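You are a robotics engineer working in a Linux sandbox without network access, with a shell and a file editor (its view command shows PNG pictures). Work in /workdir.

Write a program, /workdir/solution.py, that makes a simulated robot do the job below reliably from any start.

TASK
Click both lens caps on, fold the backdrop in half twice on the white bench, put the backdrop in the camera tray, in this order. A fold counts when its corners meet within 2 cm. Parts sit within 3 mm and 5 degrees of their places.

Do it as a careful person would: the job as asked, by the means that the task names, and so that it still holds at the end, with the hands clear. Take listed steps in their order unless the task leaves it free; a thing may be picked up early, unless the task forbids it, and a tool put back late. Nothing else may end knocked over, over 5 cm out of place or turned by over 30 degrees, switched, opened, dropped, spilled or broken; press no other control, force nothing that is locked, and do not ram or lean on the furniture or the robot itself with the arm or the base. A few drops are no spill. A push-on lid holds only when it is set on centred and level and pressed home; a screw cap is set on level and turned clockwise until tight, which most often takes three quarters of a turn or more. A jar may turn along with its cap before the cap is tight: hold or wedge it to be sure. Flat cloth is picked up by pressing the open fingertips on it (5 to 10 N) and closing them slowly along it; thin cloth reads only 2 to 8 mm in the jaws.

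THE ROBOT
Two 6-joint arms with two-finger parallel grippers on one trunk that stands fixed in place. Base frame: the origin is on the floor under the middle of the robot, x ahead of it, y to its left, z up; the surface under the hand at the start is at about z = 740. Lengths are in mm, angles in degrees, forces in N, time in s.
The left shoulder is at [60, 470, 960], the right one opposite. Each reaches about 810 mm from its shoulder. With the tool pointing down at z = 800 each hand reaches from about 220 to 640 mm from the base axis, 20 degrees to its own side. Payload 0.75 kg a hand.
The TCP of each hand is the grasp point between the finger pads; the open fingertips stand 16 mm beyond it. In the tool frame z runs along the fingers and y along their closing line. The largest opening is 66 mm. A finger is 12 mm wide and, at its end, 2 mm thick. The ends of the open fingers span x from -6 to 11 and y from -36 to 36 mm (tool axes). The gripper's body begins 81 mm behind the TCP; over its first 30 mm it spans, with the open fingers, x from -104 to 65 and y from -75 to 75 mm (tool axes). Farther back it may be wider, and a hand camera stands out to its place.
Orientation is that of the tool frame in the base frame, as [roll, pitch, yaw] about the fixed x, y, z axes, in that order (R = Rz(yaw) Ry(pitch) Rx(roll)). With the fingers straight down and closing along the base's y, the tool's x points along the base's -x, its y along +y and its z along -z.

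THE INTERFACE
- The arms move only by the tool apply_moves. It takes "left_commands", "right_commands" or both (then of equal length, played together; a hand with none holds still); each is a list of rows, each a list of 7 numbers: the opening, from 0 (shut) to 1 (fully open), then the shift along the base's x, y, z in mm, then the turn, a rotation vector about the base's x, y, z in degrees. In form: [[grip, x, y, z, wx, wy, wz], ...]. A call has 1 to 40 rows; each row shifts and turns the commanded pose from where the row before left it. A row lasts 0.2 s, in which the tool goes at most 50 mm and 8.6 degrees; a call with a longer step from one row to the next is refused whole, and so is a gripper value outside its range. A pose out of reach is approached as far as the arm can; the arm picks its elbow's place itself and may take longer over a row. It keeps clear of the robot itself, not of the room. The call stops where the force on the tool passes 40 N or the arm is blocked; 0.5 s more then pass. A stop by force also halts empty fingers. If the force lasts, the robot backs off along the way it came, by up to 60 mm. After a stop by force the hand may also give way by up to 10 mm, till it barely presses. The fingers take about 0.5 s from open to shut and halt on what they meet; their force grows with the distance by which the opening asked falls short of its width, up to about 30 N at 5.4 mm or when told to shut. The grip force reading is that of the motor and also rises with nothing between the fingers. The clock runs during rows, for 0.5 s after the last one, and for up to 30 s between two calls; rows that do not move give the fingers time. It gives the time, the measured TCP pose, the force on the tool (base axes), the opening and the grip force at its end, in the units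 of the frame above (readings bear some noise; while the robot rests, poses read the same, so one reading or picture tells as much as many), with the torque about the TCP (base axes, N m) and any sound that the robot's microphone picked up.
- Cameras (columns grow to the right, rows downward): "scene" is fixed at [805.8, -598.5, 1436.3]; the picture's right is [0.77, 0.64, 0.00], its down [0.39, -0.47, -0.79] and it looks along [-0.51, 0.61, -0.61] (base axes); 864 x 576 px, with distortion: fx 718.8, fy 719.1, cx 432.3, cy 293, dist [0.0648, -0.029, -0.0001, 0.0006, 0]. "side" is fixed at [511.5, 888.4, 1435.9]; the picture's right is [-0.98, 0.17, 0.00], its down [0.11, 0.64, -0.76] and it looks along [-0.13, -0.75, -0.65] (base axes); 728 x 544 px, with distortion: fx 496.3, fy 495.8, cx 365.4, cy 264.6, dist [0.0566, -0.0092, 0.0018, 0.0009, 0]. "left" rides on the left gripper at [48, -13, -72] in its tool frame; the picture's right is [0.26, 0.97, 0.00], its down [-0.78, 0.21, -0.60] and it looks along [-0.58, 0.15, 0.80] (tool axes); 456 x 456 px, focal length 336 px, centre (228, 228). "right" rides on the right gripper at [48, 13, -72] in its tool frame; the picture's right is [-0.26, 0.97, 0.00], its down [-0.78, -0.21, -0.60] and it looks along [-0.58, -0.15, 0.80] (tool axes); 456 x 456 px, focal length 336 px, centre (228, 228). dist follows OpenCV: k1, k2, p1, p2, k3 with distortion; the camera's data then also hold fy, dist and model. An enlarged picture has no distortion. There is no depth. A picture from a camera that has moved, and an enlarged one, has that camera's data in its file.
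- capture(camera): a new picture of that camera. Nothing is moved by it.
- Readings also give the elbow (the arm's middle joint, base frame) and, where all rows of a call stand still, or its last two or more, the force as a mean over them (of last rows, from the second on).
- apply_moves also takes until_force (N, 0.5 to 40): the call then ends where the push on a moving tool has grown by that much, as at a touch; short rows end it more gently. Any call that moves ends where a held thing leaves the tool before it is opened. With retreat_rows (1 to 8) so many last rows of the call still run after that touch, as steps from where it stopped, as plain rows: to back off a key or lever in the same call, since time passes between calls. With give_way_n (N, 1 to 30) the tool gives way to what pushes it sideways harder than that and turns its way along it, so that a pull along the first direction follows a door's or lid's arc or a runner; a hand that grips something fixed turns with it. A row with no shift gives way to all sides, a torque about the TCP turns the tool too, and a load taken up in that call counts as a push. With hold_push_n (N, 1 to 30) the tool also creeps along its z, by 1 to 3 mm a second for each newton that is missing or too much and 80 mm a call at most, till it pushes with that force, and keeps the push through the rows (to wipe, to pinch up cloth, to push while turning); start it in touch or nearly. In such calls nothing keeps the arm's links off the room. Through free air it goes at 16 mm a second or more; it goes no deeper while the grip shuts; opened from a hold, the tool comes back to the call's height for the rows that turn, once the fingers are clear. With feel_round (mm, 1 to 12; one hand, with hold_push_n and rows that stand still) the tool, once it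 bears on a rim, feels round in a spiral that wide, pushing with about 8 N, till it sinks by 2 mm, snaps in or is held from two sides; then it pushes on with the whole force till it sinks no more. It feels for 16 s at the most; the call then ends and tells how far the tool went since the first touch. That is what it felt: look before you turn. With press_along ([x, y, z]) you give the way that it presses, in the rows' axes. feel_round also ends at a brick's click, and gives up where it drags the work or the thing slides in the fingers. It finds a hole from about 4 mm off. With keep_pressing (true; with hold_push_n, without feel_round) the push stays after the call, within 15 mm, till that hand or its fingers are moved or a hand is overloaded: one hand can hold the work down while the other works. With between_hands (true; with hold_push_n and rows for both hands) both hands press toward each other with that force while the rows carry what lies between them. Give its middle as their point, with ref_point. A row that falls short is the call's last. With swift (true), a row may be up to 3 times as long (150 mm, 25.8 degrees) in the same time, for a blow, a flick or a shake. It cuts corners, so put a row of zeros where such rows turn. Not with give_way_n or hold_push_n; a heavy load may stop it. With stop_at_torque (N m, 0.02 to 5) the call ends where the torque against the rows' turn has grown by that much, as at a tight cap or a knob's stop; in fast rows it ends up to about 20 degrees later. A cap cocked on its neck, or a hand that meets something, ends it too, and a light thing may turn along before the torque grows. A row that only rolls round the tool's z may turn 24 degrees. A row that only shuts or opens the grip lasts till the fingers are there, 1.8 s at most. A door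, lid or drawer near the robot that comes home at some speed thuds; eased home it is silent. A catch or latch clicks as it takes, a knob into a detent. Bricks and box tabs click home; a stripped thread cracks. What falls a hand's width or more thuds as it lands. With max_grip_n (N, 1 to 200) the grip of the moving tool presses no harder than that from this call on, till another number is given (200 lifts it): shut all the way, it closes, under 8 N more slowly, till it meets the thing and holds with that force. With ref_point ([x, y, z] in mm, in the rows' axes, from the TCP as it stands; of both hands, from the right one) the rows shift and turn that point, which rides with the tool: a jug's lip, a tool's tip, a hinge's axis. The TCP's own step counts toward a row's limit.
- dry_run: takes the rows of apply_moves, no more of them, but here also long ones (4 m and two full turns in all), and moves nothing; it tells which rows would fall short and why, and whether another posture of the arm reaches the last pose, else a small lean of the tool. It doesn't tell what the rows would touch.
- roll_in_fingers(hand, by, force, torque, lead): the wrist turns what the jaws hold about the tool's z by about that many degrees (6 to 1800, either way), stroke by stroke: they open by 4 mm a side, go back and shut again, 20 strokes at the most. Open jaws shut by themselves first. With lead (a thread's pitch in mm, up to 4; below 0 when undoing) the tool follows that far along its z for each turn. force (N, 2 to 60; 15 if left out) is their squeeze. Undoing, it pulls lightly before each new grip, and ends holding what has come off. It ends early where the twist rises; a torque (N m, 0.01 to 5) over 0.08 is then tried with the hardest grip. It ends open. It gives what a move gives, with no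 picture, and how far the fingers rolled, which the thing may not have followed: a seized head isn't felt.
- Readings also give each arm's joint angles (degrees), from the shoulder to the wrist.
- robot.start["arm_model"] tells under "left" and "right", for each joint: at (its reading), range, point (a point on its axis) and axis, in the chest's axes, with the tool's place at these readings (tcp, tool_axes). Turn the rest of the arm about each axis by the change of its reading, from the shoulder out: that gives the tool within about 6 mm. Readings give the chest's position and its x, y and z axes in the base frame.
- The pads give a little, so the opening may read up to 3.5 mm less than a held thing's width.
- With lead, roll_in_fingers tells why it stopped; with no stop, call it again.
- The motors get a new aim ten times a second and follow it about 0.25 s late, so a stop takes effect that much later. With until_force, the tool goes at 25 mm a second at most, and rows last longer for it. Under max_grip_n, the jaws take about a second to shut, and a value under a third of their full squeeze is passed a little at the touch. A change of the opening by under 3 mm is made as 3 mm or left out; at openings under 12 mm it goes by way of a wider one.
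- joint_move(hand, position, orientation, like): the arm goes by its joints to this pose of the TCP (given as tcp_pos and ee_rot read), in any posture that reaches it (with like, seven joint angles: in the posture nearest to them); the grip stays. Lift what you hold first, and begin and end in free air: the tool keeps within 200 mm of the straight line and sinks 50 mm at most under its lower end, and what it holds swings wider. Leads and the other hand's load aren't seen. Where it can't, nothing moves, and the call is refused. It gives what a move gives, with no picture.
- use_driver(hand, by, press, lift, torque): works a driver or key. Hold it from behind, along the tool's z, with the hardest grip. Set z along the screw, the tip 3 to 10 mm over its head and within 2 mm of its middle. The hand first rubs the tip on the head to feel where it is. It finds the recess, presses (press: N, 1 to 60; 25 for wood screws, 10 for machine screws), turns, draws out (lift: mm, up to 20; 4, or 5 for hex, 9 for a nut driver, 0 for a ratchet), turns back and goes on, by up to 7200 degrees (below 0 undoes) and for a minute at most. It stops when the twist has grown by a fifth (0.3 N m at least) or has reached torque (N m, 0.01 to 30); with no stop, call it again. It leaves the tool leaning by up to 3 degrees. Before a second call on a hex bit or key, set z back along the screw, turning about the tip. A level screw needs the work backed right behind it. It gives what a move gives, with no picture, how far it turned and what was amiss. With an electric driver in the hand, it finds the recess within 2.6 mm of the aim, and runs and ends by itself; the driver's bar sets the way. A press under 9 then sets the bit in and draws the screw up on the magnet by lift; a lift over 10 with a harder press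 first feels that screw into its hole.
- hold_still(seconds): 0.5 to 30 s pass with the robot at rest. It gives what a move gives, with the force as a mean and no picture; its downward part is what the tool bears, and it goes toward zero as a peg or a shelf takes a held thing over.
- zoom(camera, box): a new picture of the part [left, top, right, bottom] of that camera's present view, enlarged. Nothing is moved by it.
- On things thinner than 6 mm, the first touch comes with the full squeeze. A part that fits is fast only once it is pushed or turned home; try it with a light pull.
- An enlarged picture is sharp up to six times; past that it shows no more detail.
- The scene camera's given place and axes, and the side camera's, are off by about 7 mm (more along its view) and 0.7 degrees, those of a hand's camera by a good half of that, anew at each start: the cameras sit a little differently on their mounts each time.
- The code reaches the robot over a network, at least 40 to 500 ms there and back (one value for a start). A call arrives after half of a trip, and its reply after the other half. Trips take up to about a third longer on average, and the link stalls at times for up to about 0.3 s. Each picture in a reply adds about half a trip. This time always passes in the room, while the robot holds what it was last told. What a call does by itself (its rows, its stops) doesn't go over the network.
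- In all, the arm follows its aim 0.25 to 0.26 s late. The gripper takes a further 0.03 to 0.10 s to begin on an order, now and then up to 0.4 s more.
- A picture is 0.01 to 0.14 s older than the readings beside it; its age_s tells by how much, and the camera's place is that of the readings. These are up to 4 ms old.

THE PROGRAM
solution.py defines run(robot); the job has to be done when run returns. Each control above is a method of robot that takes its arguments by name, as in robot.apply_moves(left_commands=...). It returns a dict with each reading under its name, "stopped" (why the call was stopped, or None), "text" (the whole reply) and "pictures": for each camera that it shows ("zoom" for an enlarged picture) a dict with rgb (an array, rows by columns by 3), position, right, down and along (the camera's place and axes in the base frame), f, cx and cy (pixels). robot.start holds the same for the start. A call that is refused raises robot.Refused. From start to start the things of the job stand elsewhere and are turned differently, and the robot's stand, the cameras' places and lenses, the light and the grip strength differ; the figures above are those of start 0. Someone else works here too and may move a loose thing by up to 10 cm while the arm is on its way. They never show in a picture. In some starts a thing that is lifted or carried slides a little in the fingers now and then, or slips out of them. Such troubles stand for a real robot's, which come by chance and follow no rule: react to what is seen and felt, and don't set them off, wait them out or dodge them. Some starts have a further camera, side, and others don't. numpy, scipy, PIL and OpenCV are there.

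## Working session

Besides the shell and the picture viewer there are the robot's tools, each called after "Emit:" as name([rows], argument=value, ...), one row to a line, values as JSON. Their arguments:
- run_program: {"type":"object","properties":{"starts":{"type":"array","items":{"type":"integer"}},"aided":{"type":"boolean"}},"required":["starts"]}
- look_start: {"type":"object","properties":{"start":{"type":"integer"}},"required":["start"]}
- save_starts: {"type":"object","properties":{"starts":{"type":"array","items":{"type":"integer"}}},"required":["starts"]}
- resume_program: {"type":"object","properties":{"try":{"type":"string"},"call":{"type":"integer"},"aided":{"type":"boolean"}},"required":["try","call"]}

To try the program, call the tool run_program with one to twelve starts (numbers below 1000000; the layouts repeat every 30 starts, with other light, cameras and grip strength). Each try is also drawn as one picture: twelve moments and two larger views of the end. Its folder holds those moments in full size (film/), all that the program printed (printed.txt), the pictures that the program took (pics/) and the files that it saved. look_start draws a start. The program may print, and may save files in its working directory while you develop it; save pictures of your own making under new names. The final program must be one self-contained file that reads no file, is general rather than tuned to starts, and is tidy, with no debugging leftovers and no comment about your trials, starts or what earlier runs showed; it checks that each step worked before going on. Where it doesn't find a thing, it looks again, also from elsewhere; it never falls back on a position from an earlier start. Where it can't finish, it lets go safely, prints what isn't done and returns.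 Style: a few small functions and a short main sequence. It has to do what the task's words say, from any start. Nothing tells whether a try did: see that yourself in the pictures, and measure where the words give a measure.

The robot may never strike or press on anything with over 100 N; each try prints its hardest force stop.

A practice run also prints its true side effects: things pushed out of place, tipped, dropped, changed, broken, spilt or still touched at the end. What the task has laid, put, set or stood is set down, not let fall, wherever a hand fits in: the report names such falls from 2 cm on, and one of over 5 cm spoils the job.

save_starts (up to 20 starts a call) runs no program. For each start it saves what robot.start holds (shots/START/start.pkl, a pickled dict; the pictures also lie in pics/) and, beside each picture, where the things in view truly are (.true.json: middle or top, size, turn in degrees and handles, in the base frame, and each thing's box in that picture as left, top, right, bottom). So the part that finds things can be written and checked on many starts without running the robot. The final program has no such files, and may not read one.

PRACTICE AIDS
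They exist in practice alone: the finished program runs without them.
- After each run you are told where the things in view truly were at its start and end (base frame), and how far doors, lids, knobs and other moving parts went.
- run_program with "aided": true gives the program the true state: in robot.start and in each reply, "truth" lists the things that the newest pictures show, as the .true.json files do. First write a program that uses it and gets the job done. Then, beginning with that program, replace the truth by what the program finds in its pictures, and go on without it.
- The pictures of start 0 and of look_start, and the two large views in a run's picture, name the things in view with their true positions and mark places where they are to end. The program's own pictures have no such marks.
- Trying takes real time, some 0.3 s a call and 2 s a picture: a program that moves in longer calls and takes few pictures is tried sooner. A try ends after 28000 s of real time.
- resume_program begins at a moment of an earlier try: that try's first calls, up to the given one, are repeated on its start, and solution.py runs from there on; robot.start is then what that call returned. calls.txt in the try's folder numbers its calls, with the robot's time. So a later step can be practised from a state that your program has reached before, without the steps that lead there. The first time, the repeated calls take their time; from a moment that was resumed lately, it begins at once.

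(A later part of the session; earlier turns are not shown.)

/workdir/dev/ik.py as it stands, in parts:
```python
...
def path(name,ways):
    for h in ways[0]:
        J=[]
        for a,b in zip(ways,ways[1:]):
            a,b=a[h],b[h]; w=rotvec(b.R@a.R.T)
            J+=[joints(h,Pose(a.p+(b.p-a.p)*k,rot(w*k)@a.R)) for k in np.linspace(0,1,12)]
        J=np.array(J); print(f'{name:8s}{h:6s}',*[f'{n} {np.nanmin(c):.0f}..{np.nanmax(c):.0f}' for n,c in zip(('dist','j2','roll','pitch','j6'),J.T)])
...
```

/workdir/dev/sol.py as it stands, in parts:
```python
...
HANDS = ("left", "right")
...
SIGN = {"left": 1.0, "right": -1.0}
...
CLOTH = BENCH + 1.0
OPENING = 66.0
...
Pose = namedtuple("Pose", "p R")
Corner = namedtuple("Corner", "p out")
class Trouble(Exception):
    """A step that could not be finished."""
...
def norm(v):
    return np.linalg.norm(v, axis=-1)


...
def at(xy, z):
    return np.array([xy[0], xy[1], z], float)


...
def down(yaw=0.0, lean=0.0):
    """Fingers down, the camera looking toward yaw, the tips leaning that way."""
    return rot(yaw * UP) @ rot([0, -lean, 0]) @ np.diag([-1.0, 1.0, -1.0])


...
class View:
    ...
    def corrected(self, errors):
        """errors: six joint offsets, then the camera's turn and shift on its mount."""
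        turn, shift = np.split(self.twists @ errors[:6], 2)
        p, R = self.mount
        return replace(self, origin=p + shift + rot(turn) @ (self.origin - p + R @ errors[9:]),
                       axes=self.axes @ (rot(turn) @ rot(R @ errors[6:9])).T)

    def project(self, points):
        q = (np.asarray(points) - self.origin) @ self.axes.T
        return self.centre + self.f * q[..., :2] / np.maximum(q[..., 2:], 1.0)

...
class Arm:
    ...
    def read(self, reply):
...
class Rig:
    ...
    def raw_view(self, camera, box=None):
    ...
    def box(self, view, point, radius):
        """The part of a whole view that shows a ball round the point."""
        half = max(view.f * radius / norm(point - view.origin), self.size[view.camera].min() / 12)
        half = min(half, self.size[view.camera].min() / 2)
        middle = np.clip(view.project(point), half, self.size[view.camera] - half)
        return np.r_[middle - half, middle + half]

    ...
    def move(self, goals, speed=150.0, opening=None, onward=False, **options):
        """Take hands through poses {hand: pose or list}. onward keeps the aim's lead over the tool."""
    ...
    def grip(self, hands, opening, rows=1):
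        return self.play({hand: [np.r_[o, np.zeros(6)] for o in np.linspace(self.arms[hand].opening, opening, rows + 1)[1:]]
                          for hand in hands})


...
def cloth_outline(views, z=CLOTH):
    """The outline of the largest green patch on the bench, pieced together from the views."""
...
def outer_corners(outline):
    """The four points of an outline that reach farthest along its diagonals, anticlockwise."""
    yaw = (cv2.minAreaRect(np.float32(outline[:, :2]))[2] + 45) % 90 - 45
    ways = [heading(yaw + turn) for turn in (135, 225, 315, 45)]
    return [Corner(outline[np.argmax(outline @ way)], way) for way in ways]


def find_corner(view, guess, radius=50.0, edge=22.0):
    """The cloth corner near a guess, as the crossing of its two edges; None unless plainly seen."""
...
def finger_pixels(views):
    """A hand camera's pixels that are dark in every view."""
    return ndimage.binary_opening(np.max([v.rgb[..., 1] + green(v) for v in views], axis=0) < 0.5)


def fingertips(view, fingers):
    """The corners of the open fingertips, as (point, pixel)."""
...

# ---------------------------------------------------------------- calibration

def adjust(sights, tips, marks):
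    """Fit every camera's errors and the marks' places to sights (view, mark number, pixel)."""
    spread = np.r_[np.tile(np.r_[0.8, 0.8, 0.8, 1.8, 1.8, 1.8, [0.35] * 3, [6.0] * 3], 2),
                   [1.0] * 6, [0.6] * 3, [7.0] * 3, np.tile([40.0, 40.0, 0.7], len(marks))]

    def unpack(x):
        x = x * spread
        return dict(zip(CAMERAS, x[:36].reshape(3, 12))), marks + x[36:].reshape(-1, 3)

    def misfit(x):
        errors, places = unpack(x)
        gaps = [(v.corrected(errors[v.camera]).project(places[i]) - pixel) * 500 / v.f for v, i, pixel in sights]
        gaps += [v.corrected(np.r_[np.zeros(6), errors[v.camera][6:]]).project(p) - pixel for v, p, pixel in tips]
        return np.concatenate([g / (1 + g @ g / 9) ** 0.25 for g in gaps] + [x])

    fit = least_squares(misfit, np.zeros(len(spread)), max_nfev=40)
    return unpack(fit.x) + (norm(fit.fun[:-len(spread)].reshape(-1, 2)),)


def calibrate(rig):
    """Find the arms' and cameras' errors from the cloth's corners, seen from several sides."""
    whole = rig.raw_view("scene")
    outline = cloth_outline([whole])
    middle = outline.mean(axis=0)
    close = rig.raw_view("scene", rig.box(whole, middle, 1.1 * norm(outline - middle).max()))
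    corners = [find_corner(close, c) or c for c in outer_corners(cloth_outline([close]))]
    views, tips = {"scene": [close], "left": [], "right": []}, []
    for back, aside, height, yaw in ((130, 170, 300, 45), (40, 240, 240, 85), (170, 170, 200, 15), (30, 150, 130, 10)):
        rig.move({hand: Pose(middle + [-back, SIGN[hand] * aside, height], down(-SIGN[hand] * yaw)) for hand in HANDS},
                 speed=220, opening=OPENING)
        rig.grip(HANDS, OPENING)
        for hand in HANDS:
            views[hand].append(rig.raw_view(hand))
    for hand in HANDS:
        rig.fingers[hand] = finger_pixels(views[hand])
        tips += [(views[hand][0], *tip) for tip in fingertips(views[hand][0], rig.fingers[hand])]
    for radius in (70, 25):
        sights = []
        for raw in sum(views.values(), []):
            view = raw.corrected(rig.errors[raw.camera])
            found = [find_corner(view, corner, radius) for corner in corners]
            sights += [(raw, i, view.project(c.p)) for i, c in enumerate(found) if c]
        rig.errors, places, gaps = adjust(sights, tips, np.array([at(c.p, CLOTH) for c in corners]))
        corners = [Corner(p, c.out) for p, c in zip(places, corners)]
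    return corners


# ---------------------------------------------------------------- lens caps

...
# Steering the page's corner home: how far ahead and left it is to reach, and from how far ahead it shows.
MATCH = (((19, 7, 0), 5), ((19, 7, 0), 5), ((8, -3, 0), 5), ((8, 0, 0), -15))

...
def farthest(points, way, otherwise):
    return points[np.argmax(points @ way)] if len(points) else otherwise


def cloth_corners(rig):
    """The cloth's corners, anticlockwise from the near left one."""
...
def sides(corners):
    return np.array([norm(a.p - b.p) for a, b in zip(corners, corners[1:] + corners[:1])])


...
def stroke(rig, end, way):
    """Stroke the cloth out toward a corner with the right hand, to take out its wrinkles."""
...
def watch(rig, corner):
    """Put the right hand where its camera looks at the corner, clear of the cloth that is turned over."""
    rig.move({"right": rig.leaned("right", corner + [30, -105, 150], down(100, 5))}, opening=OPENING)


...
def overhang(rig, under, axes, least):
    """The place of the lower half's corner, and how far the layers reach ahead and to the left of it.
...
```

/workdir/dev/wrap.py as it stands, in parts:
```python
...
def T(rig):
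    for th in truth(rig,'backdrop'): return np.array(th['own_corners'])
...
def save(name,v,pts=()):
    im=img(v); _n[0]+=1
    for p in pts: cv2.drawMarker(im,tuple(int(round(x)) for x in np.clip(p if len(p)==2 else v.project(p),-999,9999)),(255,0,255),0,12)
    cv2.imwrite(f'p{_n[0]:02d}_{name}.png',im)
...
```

```bash
cd /workdir && sed -n 620,890p dev/sol.py
```

```text
def draw_apart(rig, corners, pair):
    """Press on two opposite corners with the shut fingertips and draw them apart till the cloth is taut."""
    pair = dict(zip(HANDS, pair))
    starts = {h: rig.leaned(h, corners[i].p - 32 * corners[i].out, down()) for h, i in pair.items()}
    rig.move({h: Pose(g.p + 70 * UP, g.R) for h, g in starts.items()}, opening=0)
    touch(rig, starts, 0, 3)
    pull = unit(FLAT[pair["left"]] - FLAT[pair["right"]])
    ends = {h: FLAT[i] - 32 * unit(DIAGONALS[i]) + 15 * SIGN[h] * pull for h, i in pair.items()}
    rig.move({h: rig.leaned(h, at(p, rig.pose(h).p[2]), down()) for h, p in ends.items()}, 70, onward=True)
    rise(rig, HANDS, BENCH + 70)


def smooth(rig):
    """Draw the backdrop out flat; its corners."""
    corners = cloth_corners(rig)
    for _ in range(3):
        for pair in ((0, 2), (3, 1)):
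            draw_apart(rig, corners, pair)
            corners = cloth_corners(rig)
        if all(sides(corners) > 0.945 * np.array([WIDTH, DEPTH, WIDTH, DEPTH])):
            return corners
    raise Trouble("the backdrop could not be drawn flat")


def pinch_edges(rig, edges):
    """Pinch the cloth up just inside a point of its edge with each hand, closing along that edge."""
    for attempt in range(3):
        def grips(height):
            return {h: Pose(e.p - (16 + 2 * attempt) * e.out + height * UP, down(bearing(-e.out))) for h, e in edges.items()}

        rig.move(grips(70), opening=OPENING)
        edges = {h: Corner((find_edge(rig.view(h), e) or e).p, e.out) for h, e in edges.items()}
        touch(rig, grips(0), 48, 6 + 2 * attempt)
        shut(rig, list(edges))
        rise(rig, list(edges), BENCH + 40, speed=60)
        edges = {h: e for h, e in edges.items() if not holds_cloth(rig, h)}
        if not edges:
            return
    raise Trouble("the backdrop could not be pinched up")


def fold_first(rig, corners):
    """Lift the flat cloth by its middle line and lay it down doubled; both hands keep hold of the crease."""
    c = [corner.p for corner in corners]
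    pinch_edges(rig, {h: Corner((near + far) / 2, SIGN[h] * unit(np.cross(UP, far - near)))
                      for h, near, far in zip(HANDS, c[:2], c[:1:-1])})
    rise(rig, HANDS, BENCH + 190, 80)
    turn = rot(SLANT * UP)
    for ahead, height, speed, tilts in LAY:
        rig.move({h: rig.leaned(h, WORK + [-20, 6, height - 1] + turn @ [ahead, SIGN[h] * (WIDTH / 2 - 11), 0],
                                turn @ rot([0, -tilt, 0]) @ down(-SIGN[h] * 90)) for h, tilt in zip(HANDS, tilts)}, speed)
        if not all(holds_cloth(rig, h) for h in HANDS):
            raise Trouble("the backdrop slipped during the first fold")


def stroke(rig, end, way):
    """Stroke the cloth out toward a corner with the right hand, to take out its wrinkles."""
    end = rig.leaned("right", at(end, BENCH + 3), down(100))
    start = Pose(end.p - 44 * way, end.R)
    rig.move({"right": Pose(start.p + 80 * UP, start.R)}, opening=0)
    touch(rig, {"right": start}, 0, 3)
    rig.shift({"right": end.p - start.p}, 40)
    rise(rig, ["right"], BENCH + 80)


def watch(rig, corner):
    """Put the right hand where its camera looks at the corner, clear of the cloth that is turned over."""
    rig.move({"right": rig.leaned("right", corner + [30, -105, 150], down(100, 5))}, opening=OPENING)


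def lower_corner(rig, guess):
    """Where the strip's two right corners lie together; they are stroked out if they don't."""
    for _ in range(3):
        watch(rig, guess.p)
        corner = find_corner(close_up(rig, "right", guess.p, 70), guess, 22)
        if corner is not None:
            return corner.p
        stroke(rig, guess.p - 25 * guess.out, unit(at(guess.p - rig.pose("left").p, 0)))
    raise Trouble("the corners of the first fold do not meet")


def overhang(rig, under, axes, least):
    """The place of the lower half's corner, and how far the layers reach ahead and to the left of it.

    Only what lies more than least ahead of that corner counts as the upper half.
    """
    middle = under + axes @ [20, 20, 0]
    points = outline_near(close_up(rig, "right", middle, 70), middle, 65)
    ahead, left, _ = ((points - under) @ axes).T
    if not any(ahead > least):
        raise Trouble("the free corner of the second fold was not seen")
    end = left[ahead > max(least, ahead.max() - 19)].min()
    upper = under + axes @ [ahead[left < end + 22].max(), end, 0]
    under = farthest(points[left < end - 5], axes @ [1, -1, 0], under)
    return under, (upper - under) @ axes


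def match_corners(rig, under, axes):
    """Steer the held half till its free corner lies on the one under it, as the right hand's camera sees them."""
    ahead, left, _ = axes.T
    under, reach = overhang(rig, under, axes, 7)
    stroke(rig, under + axes @ (reach + [-11, 32, 0]), ahead)
    watch(rig, under)
    under = farthest(outline_near(close_up(rig, "right", under, 70), under, 35), 0.4 * ahead - left, under)
    for aim, least in MATCH:
        under, reach = overhang(rig, under, axes, least)
        gap = np.minimum(aim - reach, 0)
        if norm(gap) > 4:
            p, R = rig.pose("left")
            goal = {"left": Pose(at(p + axes @ gap - 0.65 * gap[0] * left, BENCH + 24), R)}
            rig.move(goal, 40, onward=True)
            rig.settle(goal, within=3, tries=1)
    stroke(rig, under + axes @ [-12, 28, 0], ahead)
    watch(rig, under)


def fold_second(rig):
    """Let go with the right hand, and carry the left end of the crease over to where it was."""
    start, end = (at(rig.pose(h).p, CLOTH + 1) for h in HANDS)
    left = unit(start - end)
    ahead = np.cross(left, UP)
    rig.grip(["right"], 30, rows=2)
    rise(rig, ["right"], BENCH + 140)
    under = lower_corner(rig, Corner(end + 145 * ahead - 8 * left, unit(ahead - left)))
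    for share, out, height, roll, tilt, yaw in PAGE:
        p = at(start + share * (end - start) + out * ahead, BENCH + height)
        rig.move({"left": Pose(p, tilted(bearing(ahead) + yaw, tilt, -90 - roll))}, 100)
        if not holds_cloth(rig, "left"):
            raise Trouble("the backdrop slipped during the second fold")
    match_corners(rig, under, np.c_[ahead, left, UP])
    rig.grip(["left"], 18, rows=3)
    p, R = rig.pose("left")
    rig.move({"left": [Pose(p - 45 * R[:, 2], R), Pose(p - 45 * R[:, 2] + 80 * UP, R)]}, 80)


def packet_corners(rig):
    """The folded cloth's corners, and the right hand's view of it."""
    rig.move({"right": Pose(WORK + [-5, -215, 240], down(70, -5))}, opening=OPENING)
    view = rig.view("right")
    outline = cloth_outline([view], BENCH + 5)
    if outline is None:
        raise Trouble("the folded backdrop was not found")
    return outer_corners(outline), view


def is_packet(corners):
    """Whether an outline with these corners is a quarter of the backdrop, with no layer standing out."""
    return all(abs(sides(corners) - PACKET) < 25)


def fold_backdrop(rig):
    fold_first(rig, smooth(rig))
    fold_second(rig)
    rig.swing("left", Pose(WORK + [-75, 125, 230], down(-30)), (0, 80, 0))
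    if not is_packet(packet_corners(rig)[0]):
        raise Trouble("the folds came out uneven")


# ---------------------------------------------------------------- tray

TRAY, RIM = 260.0, BENCH + 35.0
SKEW = 12.0                                 # of the scooping fingers from square to the crease
# Working the lower finger in under the packet: inward, and along its crease.
SLICES = ((18, 10), (20, 60), (18, -50))
# Drawing the packet over the rim: the hand's way past the tray's middle, its height and tilt.
DRAW = ((-305, 62, 50), (-197, 70, 46), (-127, 68, 45), (-67, 62, 45), (-17, 50, 45), (23, 40, 38), (50, 29, 32))


def find_tray(view, fingers):
    """The middle of a dark square of the tray's size, and the direction of its left side."""
    dark = (view.rgb.max(axis=2) < 0.66) & ~ndimage.binary_dilation(fingers, iterations=4)
    for pixels in contours(ndimage.binary_opening(dark, iterations=3)):
        middle, size, yaw = cv2.minAreaRect(np.float32(view.onto(pixels, RIM)[:, :2]))
        if max(abs(np.array(size) - TRAY)) < 25:
            return Corner(at(middle, BENCH), heading((yaw + 45) % 90 + 45))
    return None


def locate_tray(rig):
    """The tray and the left hand's view of it."""
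    for x, y, yaw in ((400, 405, 0), (420, 340, 30), (380, 500, -20), (380, 250, 0)):
        rig.move({"left": Pose(np.array([x, y, BENCH + 300]), down(yaw, -15))}, 200, OPENING)
        view = rig.view("left")
        tray = find_tray(view, rig.fingers["left"])
        if tray is not None:
            return tray, view
    raise Trouble("the camera tray was not found")


def scoop(rig):
    """Take all the packet's layers by their crease; how far the hand is from the packet's middle along it."""
    for _ in range(3):
        corners, view = packet_corners(rig)
        along = unit(corners[0].p - corners[3].p)
        way = np.cross(UP, along)
        guess = Corner(corners[3].p + 65 * along, -way)
        R = tilted(bearing(way) + SKEW, 56)
        start = Pose(at((find_edge(view, guess) or guess).p - 12 * way + 14 * heading(bearing(way) + SKEW), BENCH + 20), R)
        rig.move({"right": Pose(WORK + [-125, -355, 250], down())})
        rig.move({"left": Pose(start.p + 70 * UP, R)}, opening=44)
        touch(rig, {"left": start}, 44, 2)
        ease = max(rig.pose("left").p[2] - start.p[2], 0)
        for i, (inward, aside) in enumerate(SLICES):
            rig.shift({"left": inward * way + aside * along + ease * UP * (i == 0)}, 40)
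        shut(rig, ["left"])
        if rig.arms["left"].width > 2.7:
            return (rig.pose("left").p - corners[3].p) @ along - PACKET[1] / 2
        rig.grip(["left"], 44, rows=3)
        rig.move({"left": [Pose(start.p - 15 * way + height * UP, R) for height in (5, 150)]}, 60)
    raise Trouble("the folded backdrop could not be picked up")


def draw_into(rig, tray, aside):
    """Draw the held packet low over the bench and the rim, so that it trails flat, and let go."""
    yaw = bearing(-tray.out) + SKEW
    lane = tray.p + (aside - 5) * np.cross(UP, tray.out)
    for past, height, tilt in DRAW:
        rig.move({"left": Pose(lane + past * tray.out + height * UP, tilted(yaw, tilt))}, 60)
        if not holds_cloth(rig, "left"):
            raise Trouble("the backdrop slipped on the way to the tray")
    rig.grip(["left"], 50, rows=3)
    p = rig.pose("left").p + 8 * tray.out + 3 * UP
    rig.move({"left": [Pose(p, tilted(yaw, 25)), Pose(p, tilted(yaw - 10, 15)), Pose(p + 130 * UP, tilted(yaw - 15, 15))]}, 60, 56)


def stow(rig):
    tray, _ = locate_tray(rig)
    draw_into(rig, tray, scoop(rig))
    tray, view = locate_tray(rig)
    outline = cloth_outline([view], BENCH + 8)
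    if outline is None or abs((outline - tray.p) @ rot(bearing(tray.out) * UP))[:, :2].max() > TRAY / 2:
        raise Trouble("the backdrop does not lie inside the tray")
    if not is_packet(outer_corners(outline)):
        raise Trouble("the folds shifted on the way to the tray")


# ---------------------------------------------------------------- the job

STEPS = ((calibrate, "calibrating"), (cap_lenses, "capping the lenses"),
         (fold_backdrop, "folding the backdrop"), (stow, "putting the backdrop in the tray"))


def let_go(rig):
    """Lower whatever is held onto what lies below, open the fingers and lift the hands clear."""
    for hand in HANDS:
        if rig.arms[hand].opening == 0 and rig.arms[hand].width > 1.0:
            p, R = rig.pose(hand)
            rig.move({hand: Pose(at(p, BENCH + 5), R)}, 25, until_force=12)
        rig.grip([hand], 50, rows=3)
        rise(rig, [hand], BENCH + 200)


def run(robot):
    rig = Rig(robot)
    for number, (step, _) in enumerate(STEPS):
        try:
            step(rig)
        except (Trouble, robot.Refused) as trouble:
            print(f"Stopped because {trouble}. Not done: {', '.join(name for _, name in STEPS[number:])}.")
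            let_go(rig)
            return
    print("The lens caps are on, and the backdrop lies folded in the camera tray.")
```

```bash
cd /workdir && cat dev/wrap.py; cat solution.py; cat dev/g.sh
```

```text
import sol, pickle, os
from sol import *
np.set_printoptions(precision=1,suppress=True,linewidth=220)
V={}; G={}
_f=None
def log(*a):
    global _f
    if _f is None: _f=open('log.txt','a')
    print(*a,file=_f,flush=True)
def last(rig): return getattr(rig,'reply',rig.robot.start)
def show(rig,tag,hs=HANDS):
    r=last(rig)
    for h in hs:
        a=rig.arms[h]; p=rig.pose(h)
        log(f"{r['t']:6.1f} {tag:9s} {h[0]} p{p.p} lag{a.tcp.p-a.aim.p} F{a.force} w{a.width}", *[l[:150] for l in r['text'].split('\n') if not l.startswith(('t:','left_','right_','chest','left joints','right joints','stops so'))])
def truth(rig,name): return [t for t in last(rig).get('truth',[]) if t['name']==name]
def T(rig):
    for th in truth(rig,'backdrop'): return np.array(th['own_corners'])
def rp(rig,tag,th=-6):
    c=T(rig)
    if c is not None: log('REP',tag,int(max(norm(a-b) for a in c for b in c).round()),((c-(c[1]+c[2])/2)@rot(th*UP))[:,:2].round().astype(int).tolist(),'at',c[2].astype(int).tolist())
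def img(v): return np.ascontiguousarray((np.clip(v.rgb,0,1.15)[...,::-1]*220).astype(np.uint8))
_n=[0]
def save(name,v,pts=()):
    im=img(v); _n[0]+=1
    for p in pts: cv2.drawMarker(im,tuple(int(round(x)) for x in np.clip(p if len(p)==2 else v.project(p),-999,9999)),(255,0,255),0,12)
    cv2.imwrite(f'p{_n[0]:02d}_{name}.png',im)
def snap(rig,tag,at_=(450,30,760),rad=300,cams=('scene',)):
    for c in cams:
        if not hasattr(rig,'whole'): rig.whole={}
        if c not in rig.whole: rig.errors.setdefault(c,np.zeros(12)); rig.whole[c]=rig.view(c)
        save(tag,rig.view(c,rig.box(rig.whole[c],np.array(at_,float),rad)))
class Count:
    def __init__(s,robot,n=0): s._r=robot; s.n=n; s.start=robot.start; s.Refused=robot.Refused
    def __getattr__(s,k):
        f=getattr(s._r,k)
        def g(**kw):
            s.n+=1; r=f(**kw)
            extra=[l[:130] for l in r['text'].split('\n') if r.get('stopped') and 'stop' in l and not l.startswith('stops so') or 'out of reach' in l or 'heard' in l]
            if extra or r.get('stopped'): log(f"EVENT call {s.n} t {r.get('t')}", r.get('stopped'), *extra)
            return r
        return g
def start_no(): return int(os.getcwd().split('start')[-1].split('_')[0])
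def check(name,rig,*extra):
    d={k:v for k,v in rig.__dict__.items() if k not in('robot',)}
    pickle.dump((rig.robot.n,d,extra),open(name+'.pkl','wb')); log('CHECK',name,rig.robot.n,'t',last(rig)['t'])
def restore(robot,path):
    n,d,extra=pickle.load(open('/workdir/runs/'+path+'.pkl','rb')); rig=Rig.__new__(Rig); rig.__dict__.update(d); rig.robot=Count(robot,n); G['rig']=rig; return (rig,)+tuple(extra)
def after(name):
    def deco(hook):
        f=getattr(sol,name)
        def g(*a,**k):
            r=f(*a,**k); hook(r,*a,**k); return r
        setattr(sol,name,g); return hook
    return deco
@after('adjust')
def _(r,sights,tips,marks): log('ADJ',{c:sum(v.camera==c for v,_,_ in sights) for c in CAMERAS},'gap med/max',np.median(r[2]).round(1),r[2].max().round(1))
@after('cloth_corners')
def _(r,rig):
    c=T(rig); log('FOUR',sides(r).round(), '' if c is None else (np.array([x.p for x in r])-c)[:,:2].round().astype(int).tolist())
@after('outline_near')
def _(r,view,*a): G['view']=view
@after('farthest')
def _(r,*a): pass
@after('shut')
def _(r,rig,hands): show(rig,'shut',hands)
@after('pick_cap')
def _(r,rig,hand,lenses): log('PICK',r is not None,rig.arms[hand].width)
@after('press_cap')
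def _(r,rig,hand,lens): log('PRESS',r)
@after('match_corners')
def _(r,rig,*a): rp(rig,'matched'); show(rig,'matched',['left'])
@after('fold_first')
def _(r,rig,*a):
    c=T(rig)
    if c is not None: log('PAIR',(c[0]-c[3])[:2],(c[1]-c[2])[:2])
@after('fold_second')
def _(r,rig,*a): rp(rig,'folded'); snap(rig,'folded',(480,-70,745),170)
@after('stroke')
def _(r,rig,*a): rp(rig,'stroked')
@after('touch')
def _(r,rig,goals,*a): show(rig,'touch',list(goals))
@after('find_tray')
def _(r,view,f): log('TRAY',r and (r.p[:2],r.out[:2]))
@after('packet_corners')
def _(r,rig): save('packet',r[1],[c.p for c in r[0]]); log('PACKET',sides(r[0]).round())
@after('scoop')
def _(r,rig): rp(rig,'scooped'); log('W',rig.arms['left'].width,'aside',round(r))
@after('draw_into')
def _(r,rig,*a): rp(rig,'end',0); snap(rig,'end',(465,405,750),170)
@after('is_packet')
def _(r,c): log('ISPACKET',r,sides(c).round())
@after('locate_tray')
def _(r,rig): save('tray',r[1])
@after('locate_lenses')
def _(r,rig): log('LENSES',r[0],np.array(r[1]).round(1).tolist())
def caps(rig): return [t['centre']+[t.get('tilt')] for t in truth(rig,'lens cap')]
@after('pick_cap')
def _(r,rig,*a): log('CAPS',caps(rig),'t',last(rig)['t'])
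def full(robot,rig=None,first=0):
    rig=G['rig']=rig or Rig(Count(robot))
    names=['cal','capped','page','stowed']
    for n,(step,name) in enumerate(STEPS):
        if n<first: continue
        try: step(rig)
        except (Trouble,robot.Refused) as e:
            log('TROUBLE',name,e); snap(rig,'trouble'); sol.let_go(rig); return
        check(names[n],rig)
        if n==1: log('CAPS',caps(rig)); snap(rig,'capped',(480,-250,780),170)
    log('DONE')
@after('smooth')
def _(r,rig): check('flat',rig,r)
@after('fold_first')
def _(r,rig,*a): check('lay1',rig)
@after('overhang')
def _(r,rig,under,axes,least):
    under,r=r; c=T(rig); save('over',G['view'],[under,under+axes@r]); a=rig.arms['left']
    log('OVER',r[:2].round(),'' if c is None else ((c-c[2])@axes)[[0,3,1],:2].round().astype(int).tolist(),'hand',((rig.pose('left').p-under)@axes).round())
@after('fold_first')
def _(r,rig,*a):
    pass
_mv=Rig.move
def mv(rig,goals,*a,**k):
    r=_mv(rig,goals,*a,**k)
    if G.get('trace'): log('MV',rig.pose('left').p.round(),'F',rig.arms['left'].force,'tray',[t['centre'][:2] for t in truth(rig,'camera tray')])
    return r
Rig.move=mv
_di=sol.draw_into
def di(*a):
    G['trace']=True; _di(*a); G['trace']=False
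sol.draw_into=di
_pl=Rig.play
def pl(rig,rows,**k):
    r=_pl(rig,rows,**k)
    if G.get('captrace'):
        a=rig.arms['right']; p=rig.pose('right'); t=rig.reply['text']
        near=sorted(caps(rig),key=lambda c:norm(np.array(c[:3])-p.p))[:1]
        log('PL',rig.robot.n,rig.reply['t'],p.p,'tilt',(rotvec(p.R@down().T))[:2],'lag',a.tcp.p-a.aim.p,'F',a.force,'w',a.width,near,*([l[:200] for l in t.split('\n') if not l.startswith(('t:','left_','right_','chest','left joints','right joints','stops so'))] if k else []))
    return r
Rig.play=pl
_pc=sol.press_cap
def pc(*a):
    G['captrace']=True; r=_pc(*a); G['captrace']=False; return r
sol.press_cap=pc
@after('find_caps')
def _(r,view,*a):
    if G.get('captrace'): log('TOP',r)
_lc=sol.lower_corner
def lc(rig,guess):
    G['lc']=guess; r=_lc(rig,guess); G['lc']=None; return r
sol.lower_corner=lc
@after('find_corner')
def _(r,view,*a):
    if G.get('lc'):
        save('low',view,[G['lc'].p]+([r.p] if r else [])); c=T(G['rig'])
        log('LOW',r and (r.p-G['lc'].p)[:2].round(), '' if c is None else (c[1:3]-G['lc'].p).round().tolist())
_st=sol.stroke
def st(rig,*a): rp(rig,'prestroke'); _st(rig,*a)
sol.stroke=st
@after('slide_on')
def _(r,rig,*a): log('SLIDE',r)
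import sys; sys.path.insert(0,'/workdir/dev')
from wrap import *
def run(robot): full(robot)
#!/bin/bash
# g.sh run pattern [width]: compact grep of logs
for d in $(ls -dv /workdir/runs/$1_start*); do echo -n "${d##*start}: "; grep -E "$2" $d/log.txt | tr -s ' ' | sed 's/\. /,/g; s/\.\]/]/g; s/\[ /[/g; s/\.0\b//g; s/, /,/g' | cut -c1-${3:-200} | tr '\n' "${4:- }"; echo; done
```

```bash
cd /workdir && cp dev/sol.py dev/sol_046.py && python3 - <<'EOF'
import re
s=open('dev/sol.py').read()
def rep(a,b):
    global s
    assert s.count(a)==1,(s.count(a),a)
    s=s.replace(a,b)
rep('''    """The place of the lower half's corner, and how far the layers reach ahead and to the left of it.

    Only what lies more than least ahead of that corner counts as the upper half.
    """''','''    """How far the upper half reaches ahead and to the left of the corner under it; it shows from least ahead."""''')
rep('''    upper = under + axes @ [ahead[left < end + 22].max(), end, 0]
    under = farthest(points[left < end - 5], axes @ [1, -1, 0], under)
    return under, (upper - under) @ axes
''','''    return np.array([ahead[left < end + 22].max(), end, 0])
''')
rep('''    under, reach = overhang(rig, under, axes, 7)
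    stroke(rig, under + axes @ (reach + [-11, 32, 0]), ahead)
''','''    stroke(rig, under + axes @ (overhang(rig, under, axes, 7) + [-11, 32, 0]), ahead)
''')
rep('''        under, reach = overhang(rig, under, axes, least)
        gap = np.minimum(aim - reach, 0)
''','''        gap = np.minimum(aim - overhang(rig, under, axes, least), 0)
''')
rep('''    stroke(rig, under + axes @ [-12, 28, 0], ahead)
    watch(rig, under)
''','')
rep('((8, -3, 0), 5), ((8, 0, 0), -15))','((8, -4, 0), 5), ((10, 0, 0), -15))')
rep('Corner(end + 145 * ahead - 8 * left,','Corner(end + 138 * ahead - left,')
rep('guess.p - 25 * guess.out','guess.p - 15 * guess.out')
old=s[s.index('def calibrate(rig):'):s.index('# ---------------------------------------------------------------- lens caps')]
new='''def match_marks(rig, views, tips, corners):
    """Correct the cameras by the corners that the views share; true if they then agree."""
    for radius in (70, 25):
        sights = []
        for raw in views:
            view = raw.corrected(rig.errors[raw.camera])
            found = [find_corner(view, corner, radius) for corner in corners]
            sights += [(raw, i, view.project(c.p)) for i, c in enumerate(found) if c]
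        rig.errors, places, gaps = adjust(sights, tips, np.array([at(c.p, CLOTH) for c in corners]))
        corners = [Corner(p, c.out) for p, c in zip(places, corners)]
    return np.median(gaps) < 1.5 and all(sum(v.camera == hand for v, _, _ in sights) >= 5 for hand in HANDS)


def calibrate(rig):
    """Find the arms' and cameras' errors from the cloth's corners, seen from several sides."""
    whole = rig.raw_view("scene")
    outline = cloth_outline([whole])
    for _ in range(3):
        if outline is None:
            outline = np.array([c.p for c in cloth_corners(rig)])
        middle = outline.mean(axis=0)
        views = [rig.raw_view("scene", rig.box(whole, middle, 1.1 * norm(outline - middle).max()))]
        seen = cloth_outline(views)
        corners = [find_corner(views[0], c) or c for c in outer_corners(outline if seen is None else seen)]
        for back, aside, height, yaw in SURVEY:
            rig.move({h: Pose(middle + [-back, SIGN[h] * aside, height], down(-SIGN[h] * yaw)) for h in HANDS}, 220, OPENING)
            rig.grip(HANDS, OPENING)
            views += [rig.raw_view(hand) for hand in HANDS]
        tips = []
        for hand in HANDS:
            own = [view for view in views if view.camera == hand]
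            rig.fingers[hand] = finger_pixels(own)
            tips += [(own[0], *tip) for tip in fingertips(own[0], rig.fingers[hand])]
        if match_marks(rig, views, tips, corners):
            return
        outline = None
    raise Trouble("the cameras' views of the backdrop do not agree")


'''
s=s.replace(old,new)
rep('''def adjust(sights, tips, marks):''','''# Where the hands look at the cloth from: back and aside of its middle, height, inward yaw.
SURVEY = ((130, 170, 300, 45), (40, 240, 240, 85), (170, 170, 200, 15), (30, 150, 130, 10))


def adjust(sights, tips, marks):''')
s=s.replace('''# ---------------------------------------------------------------- calibration

''','''# ---------------------------------------------------------------- calibration

''')
open('dev/sol.py','w').write(s)
w=open('dev/wrap.py').read()
w=w.replace("    under,r=r; c=T(rig); save('over'","    c=T(rig); save('over'")
open('dev/wrap.py','w').write(w)
EOF
python3 -c "
import sys; sys.path.insert(0,'dev'); import wrap" && python3 -m pyflakes dev/sol.py 2>&1 | head; ls runs | tail -3; ls runs/046_start35
```

```text
python3.13: No module named pyflakes
046_start46
046_start49
046_start9
cal.pkl
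calls.txt
capped.pkl
film
film.png
flat.pkl
lay1.pkl
log.txt
p01_capped.png
p02_low.png
p03_over.png
p04_over.png
p05_over.png
p06_over.png
p07_over.png
p08_folded.png
p09_packet.png
p10_tray.png
p11_packet.png
p12_end.png
p13_tray.png
page.pkl
pics
printed.txt
solution.py
stowed.pkl
```

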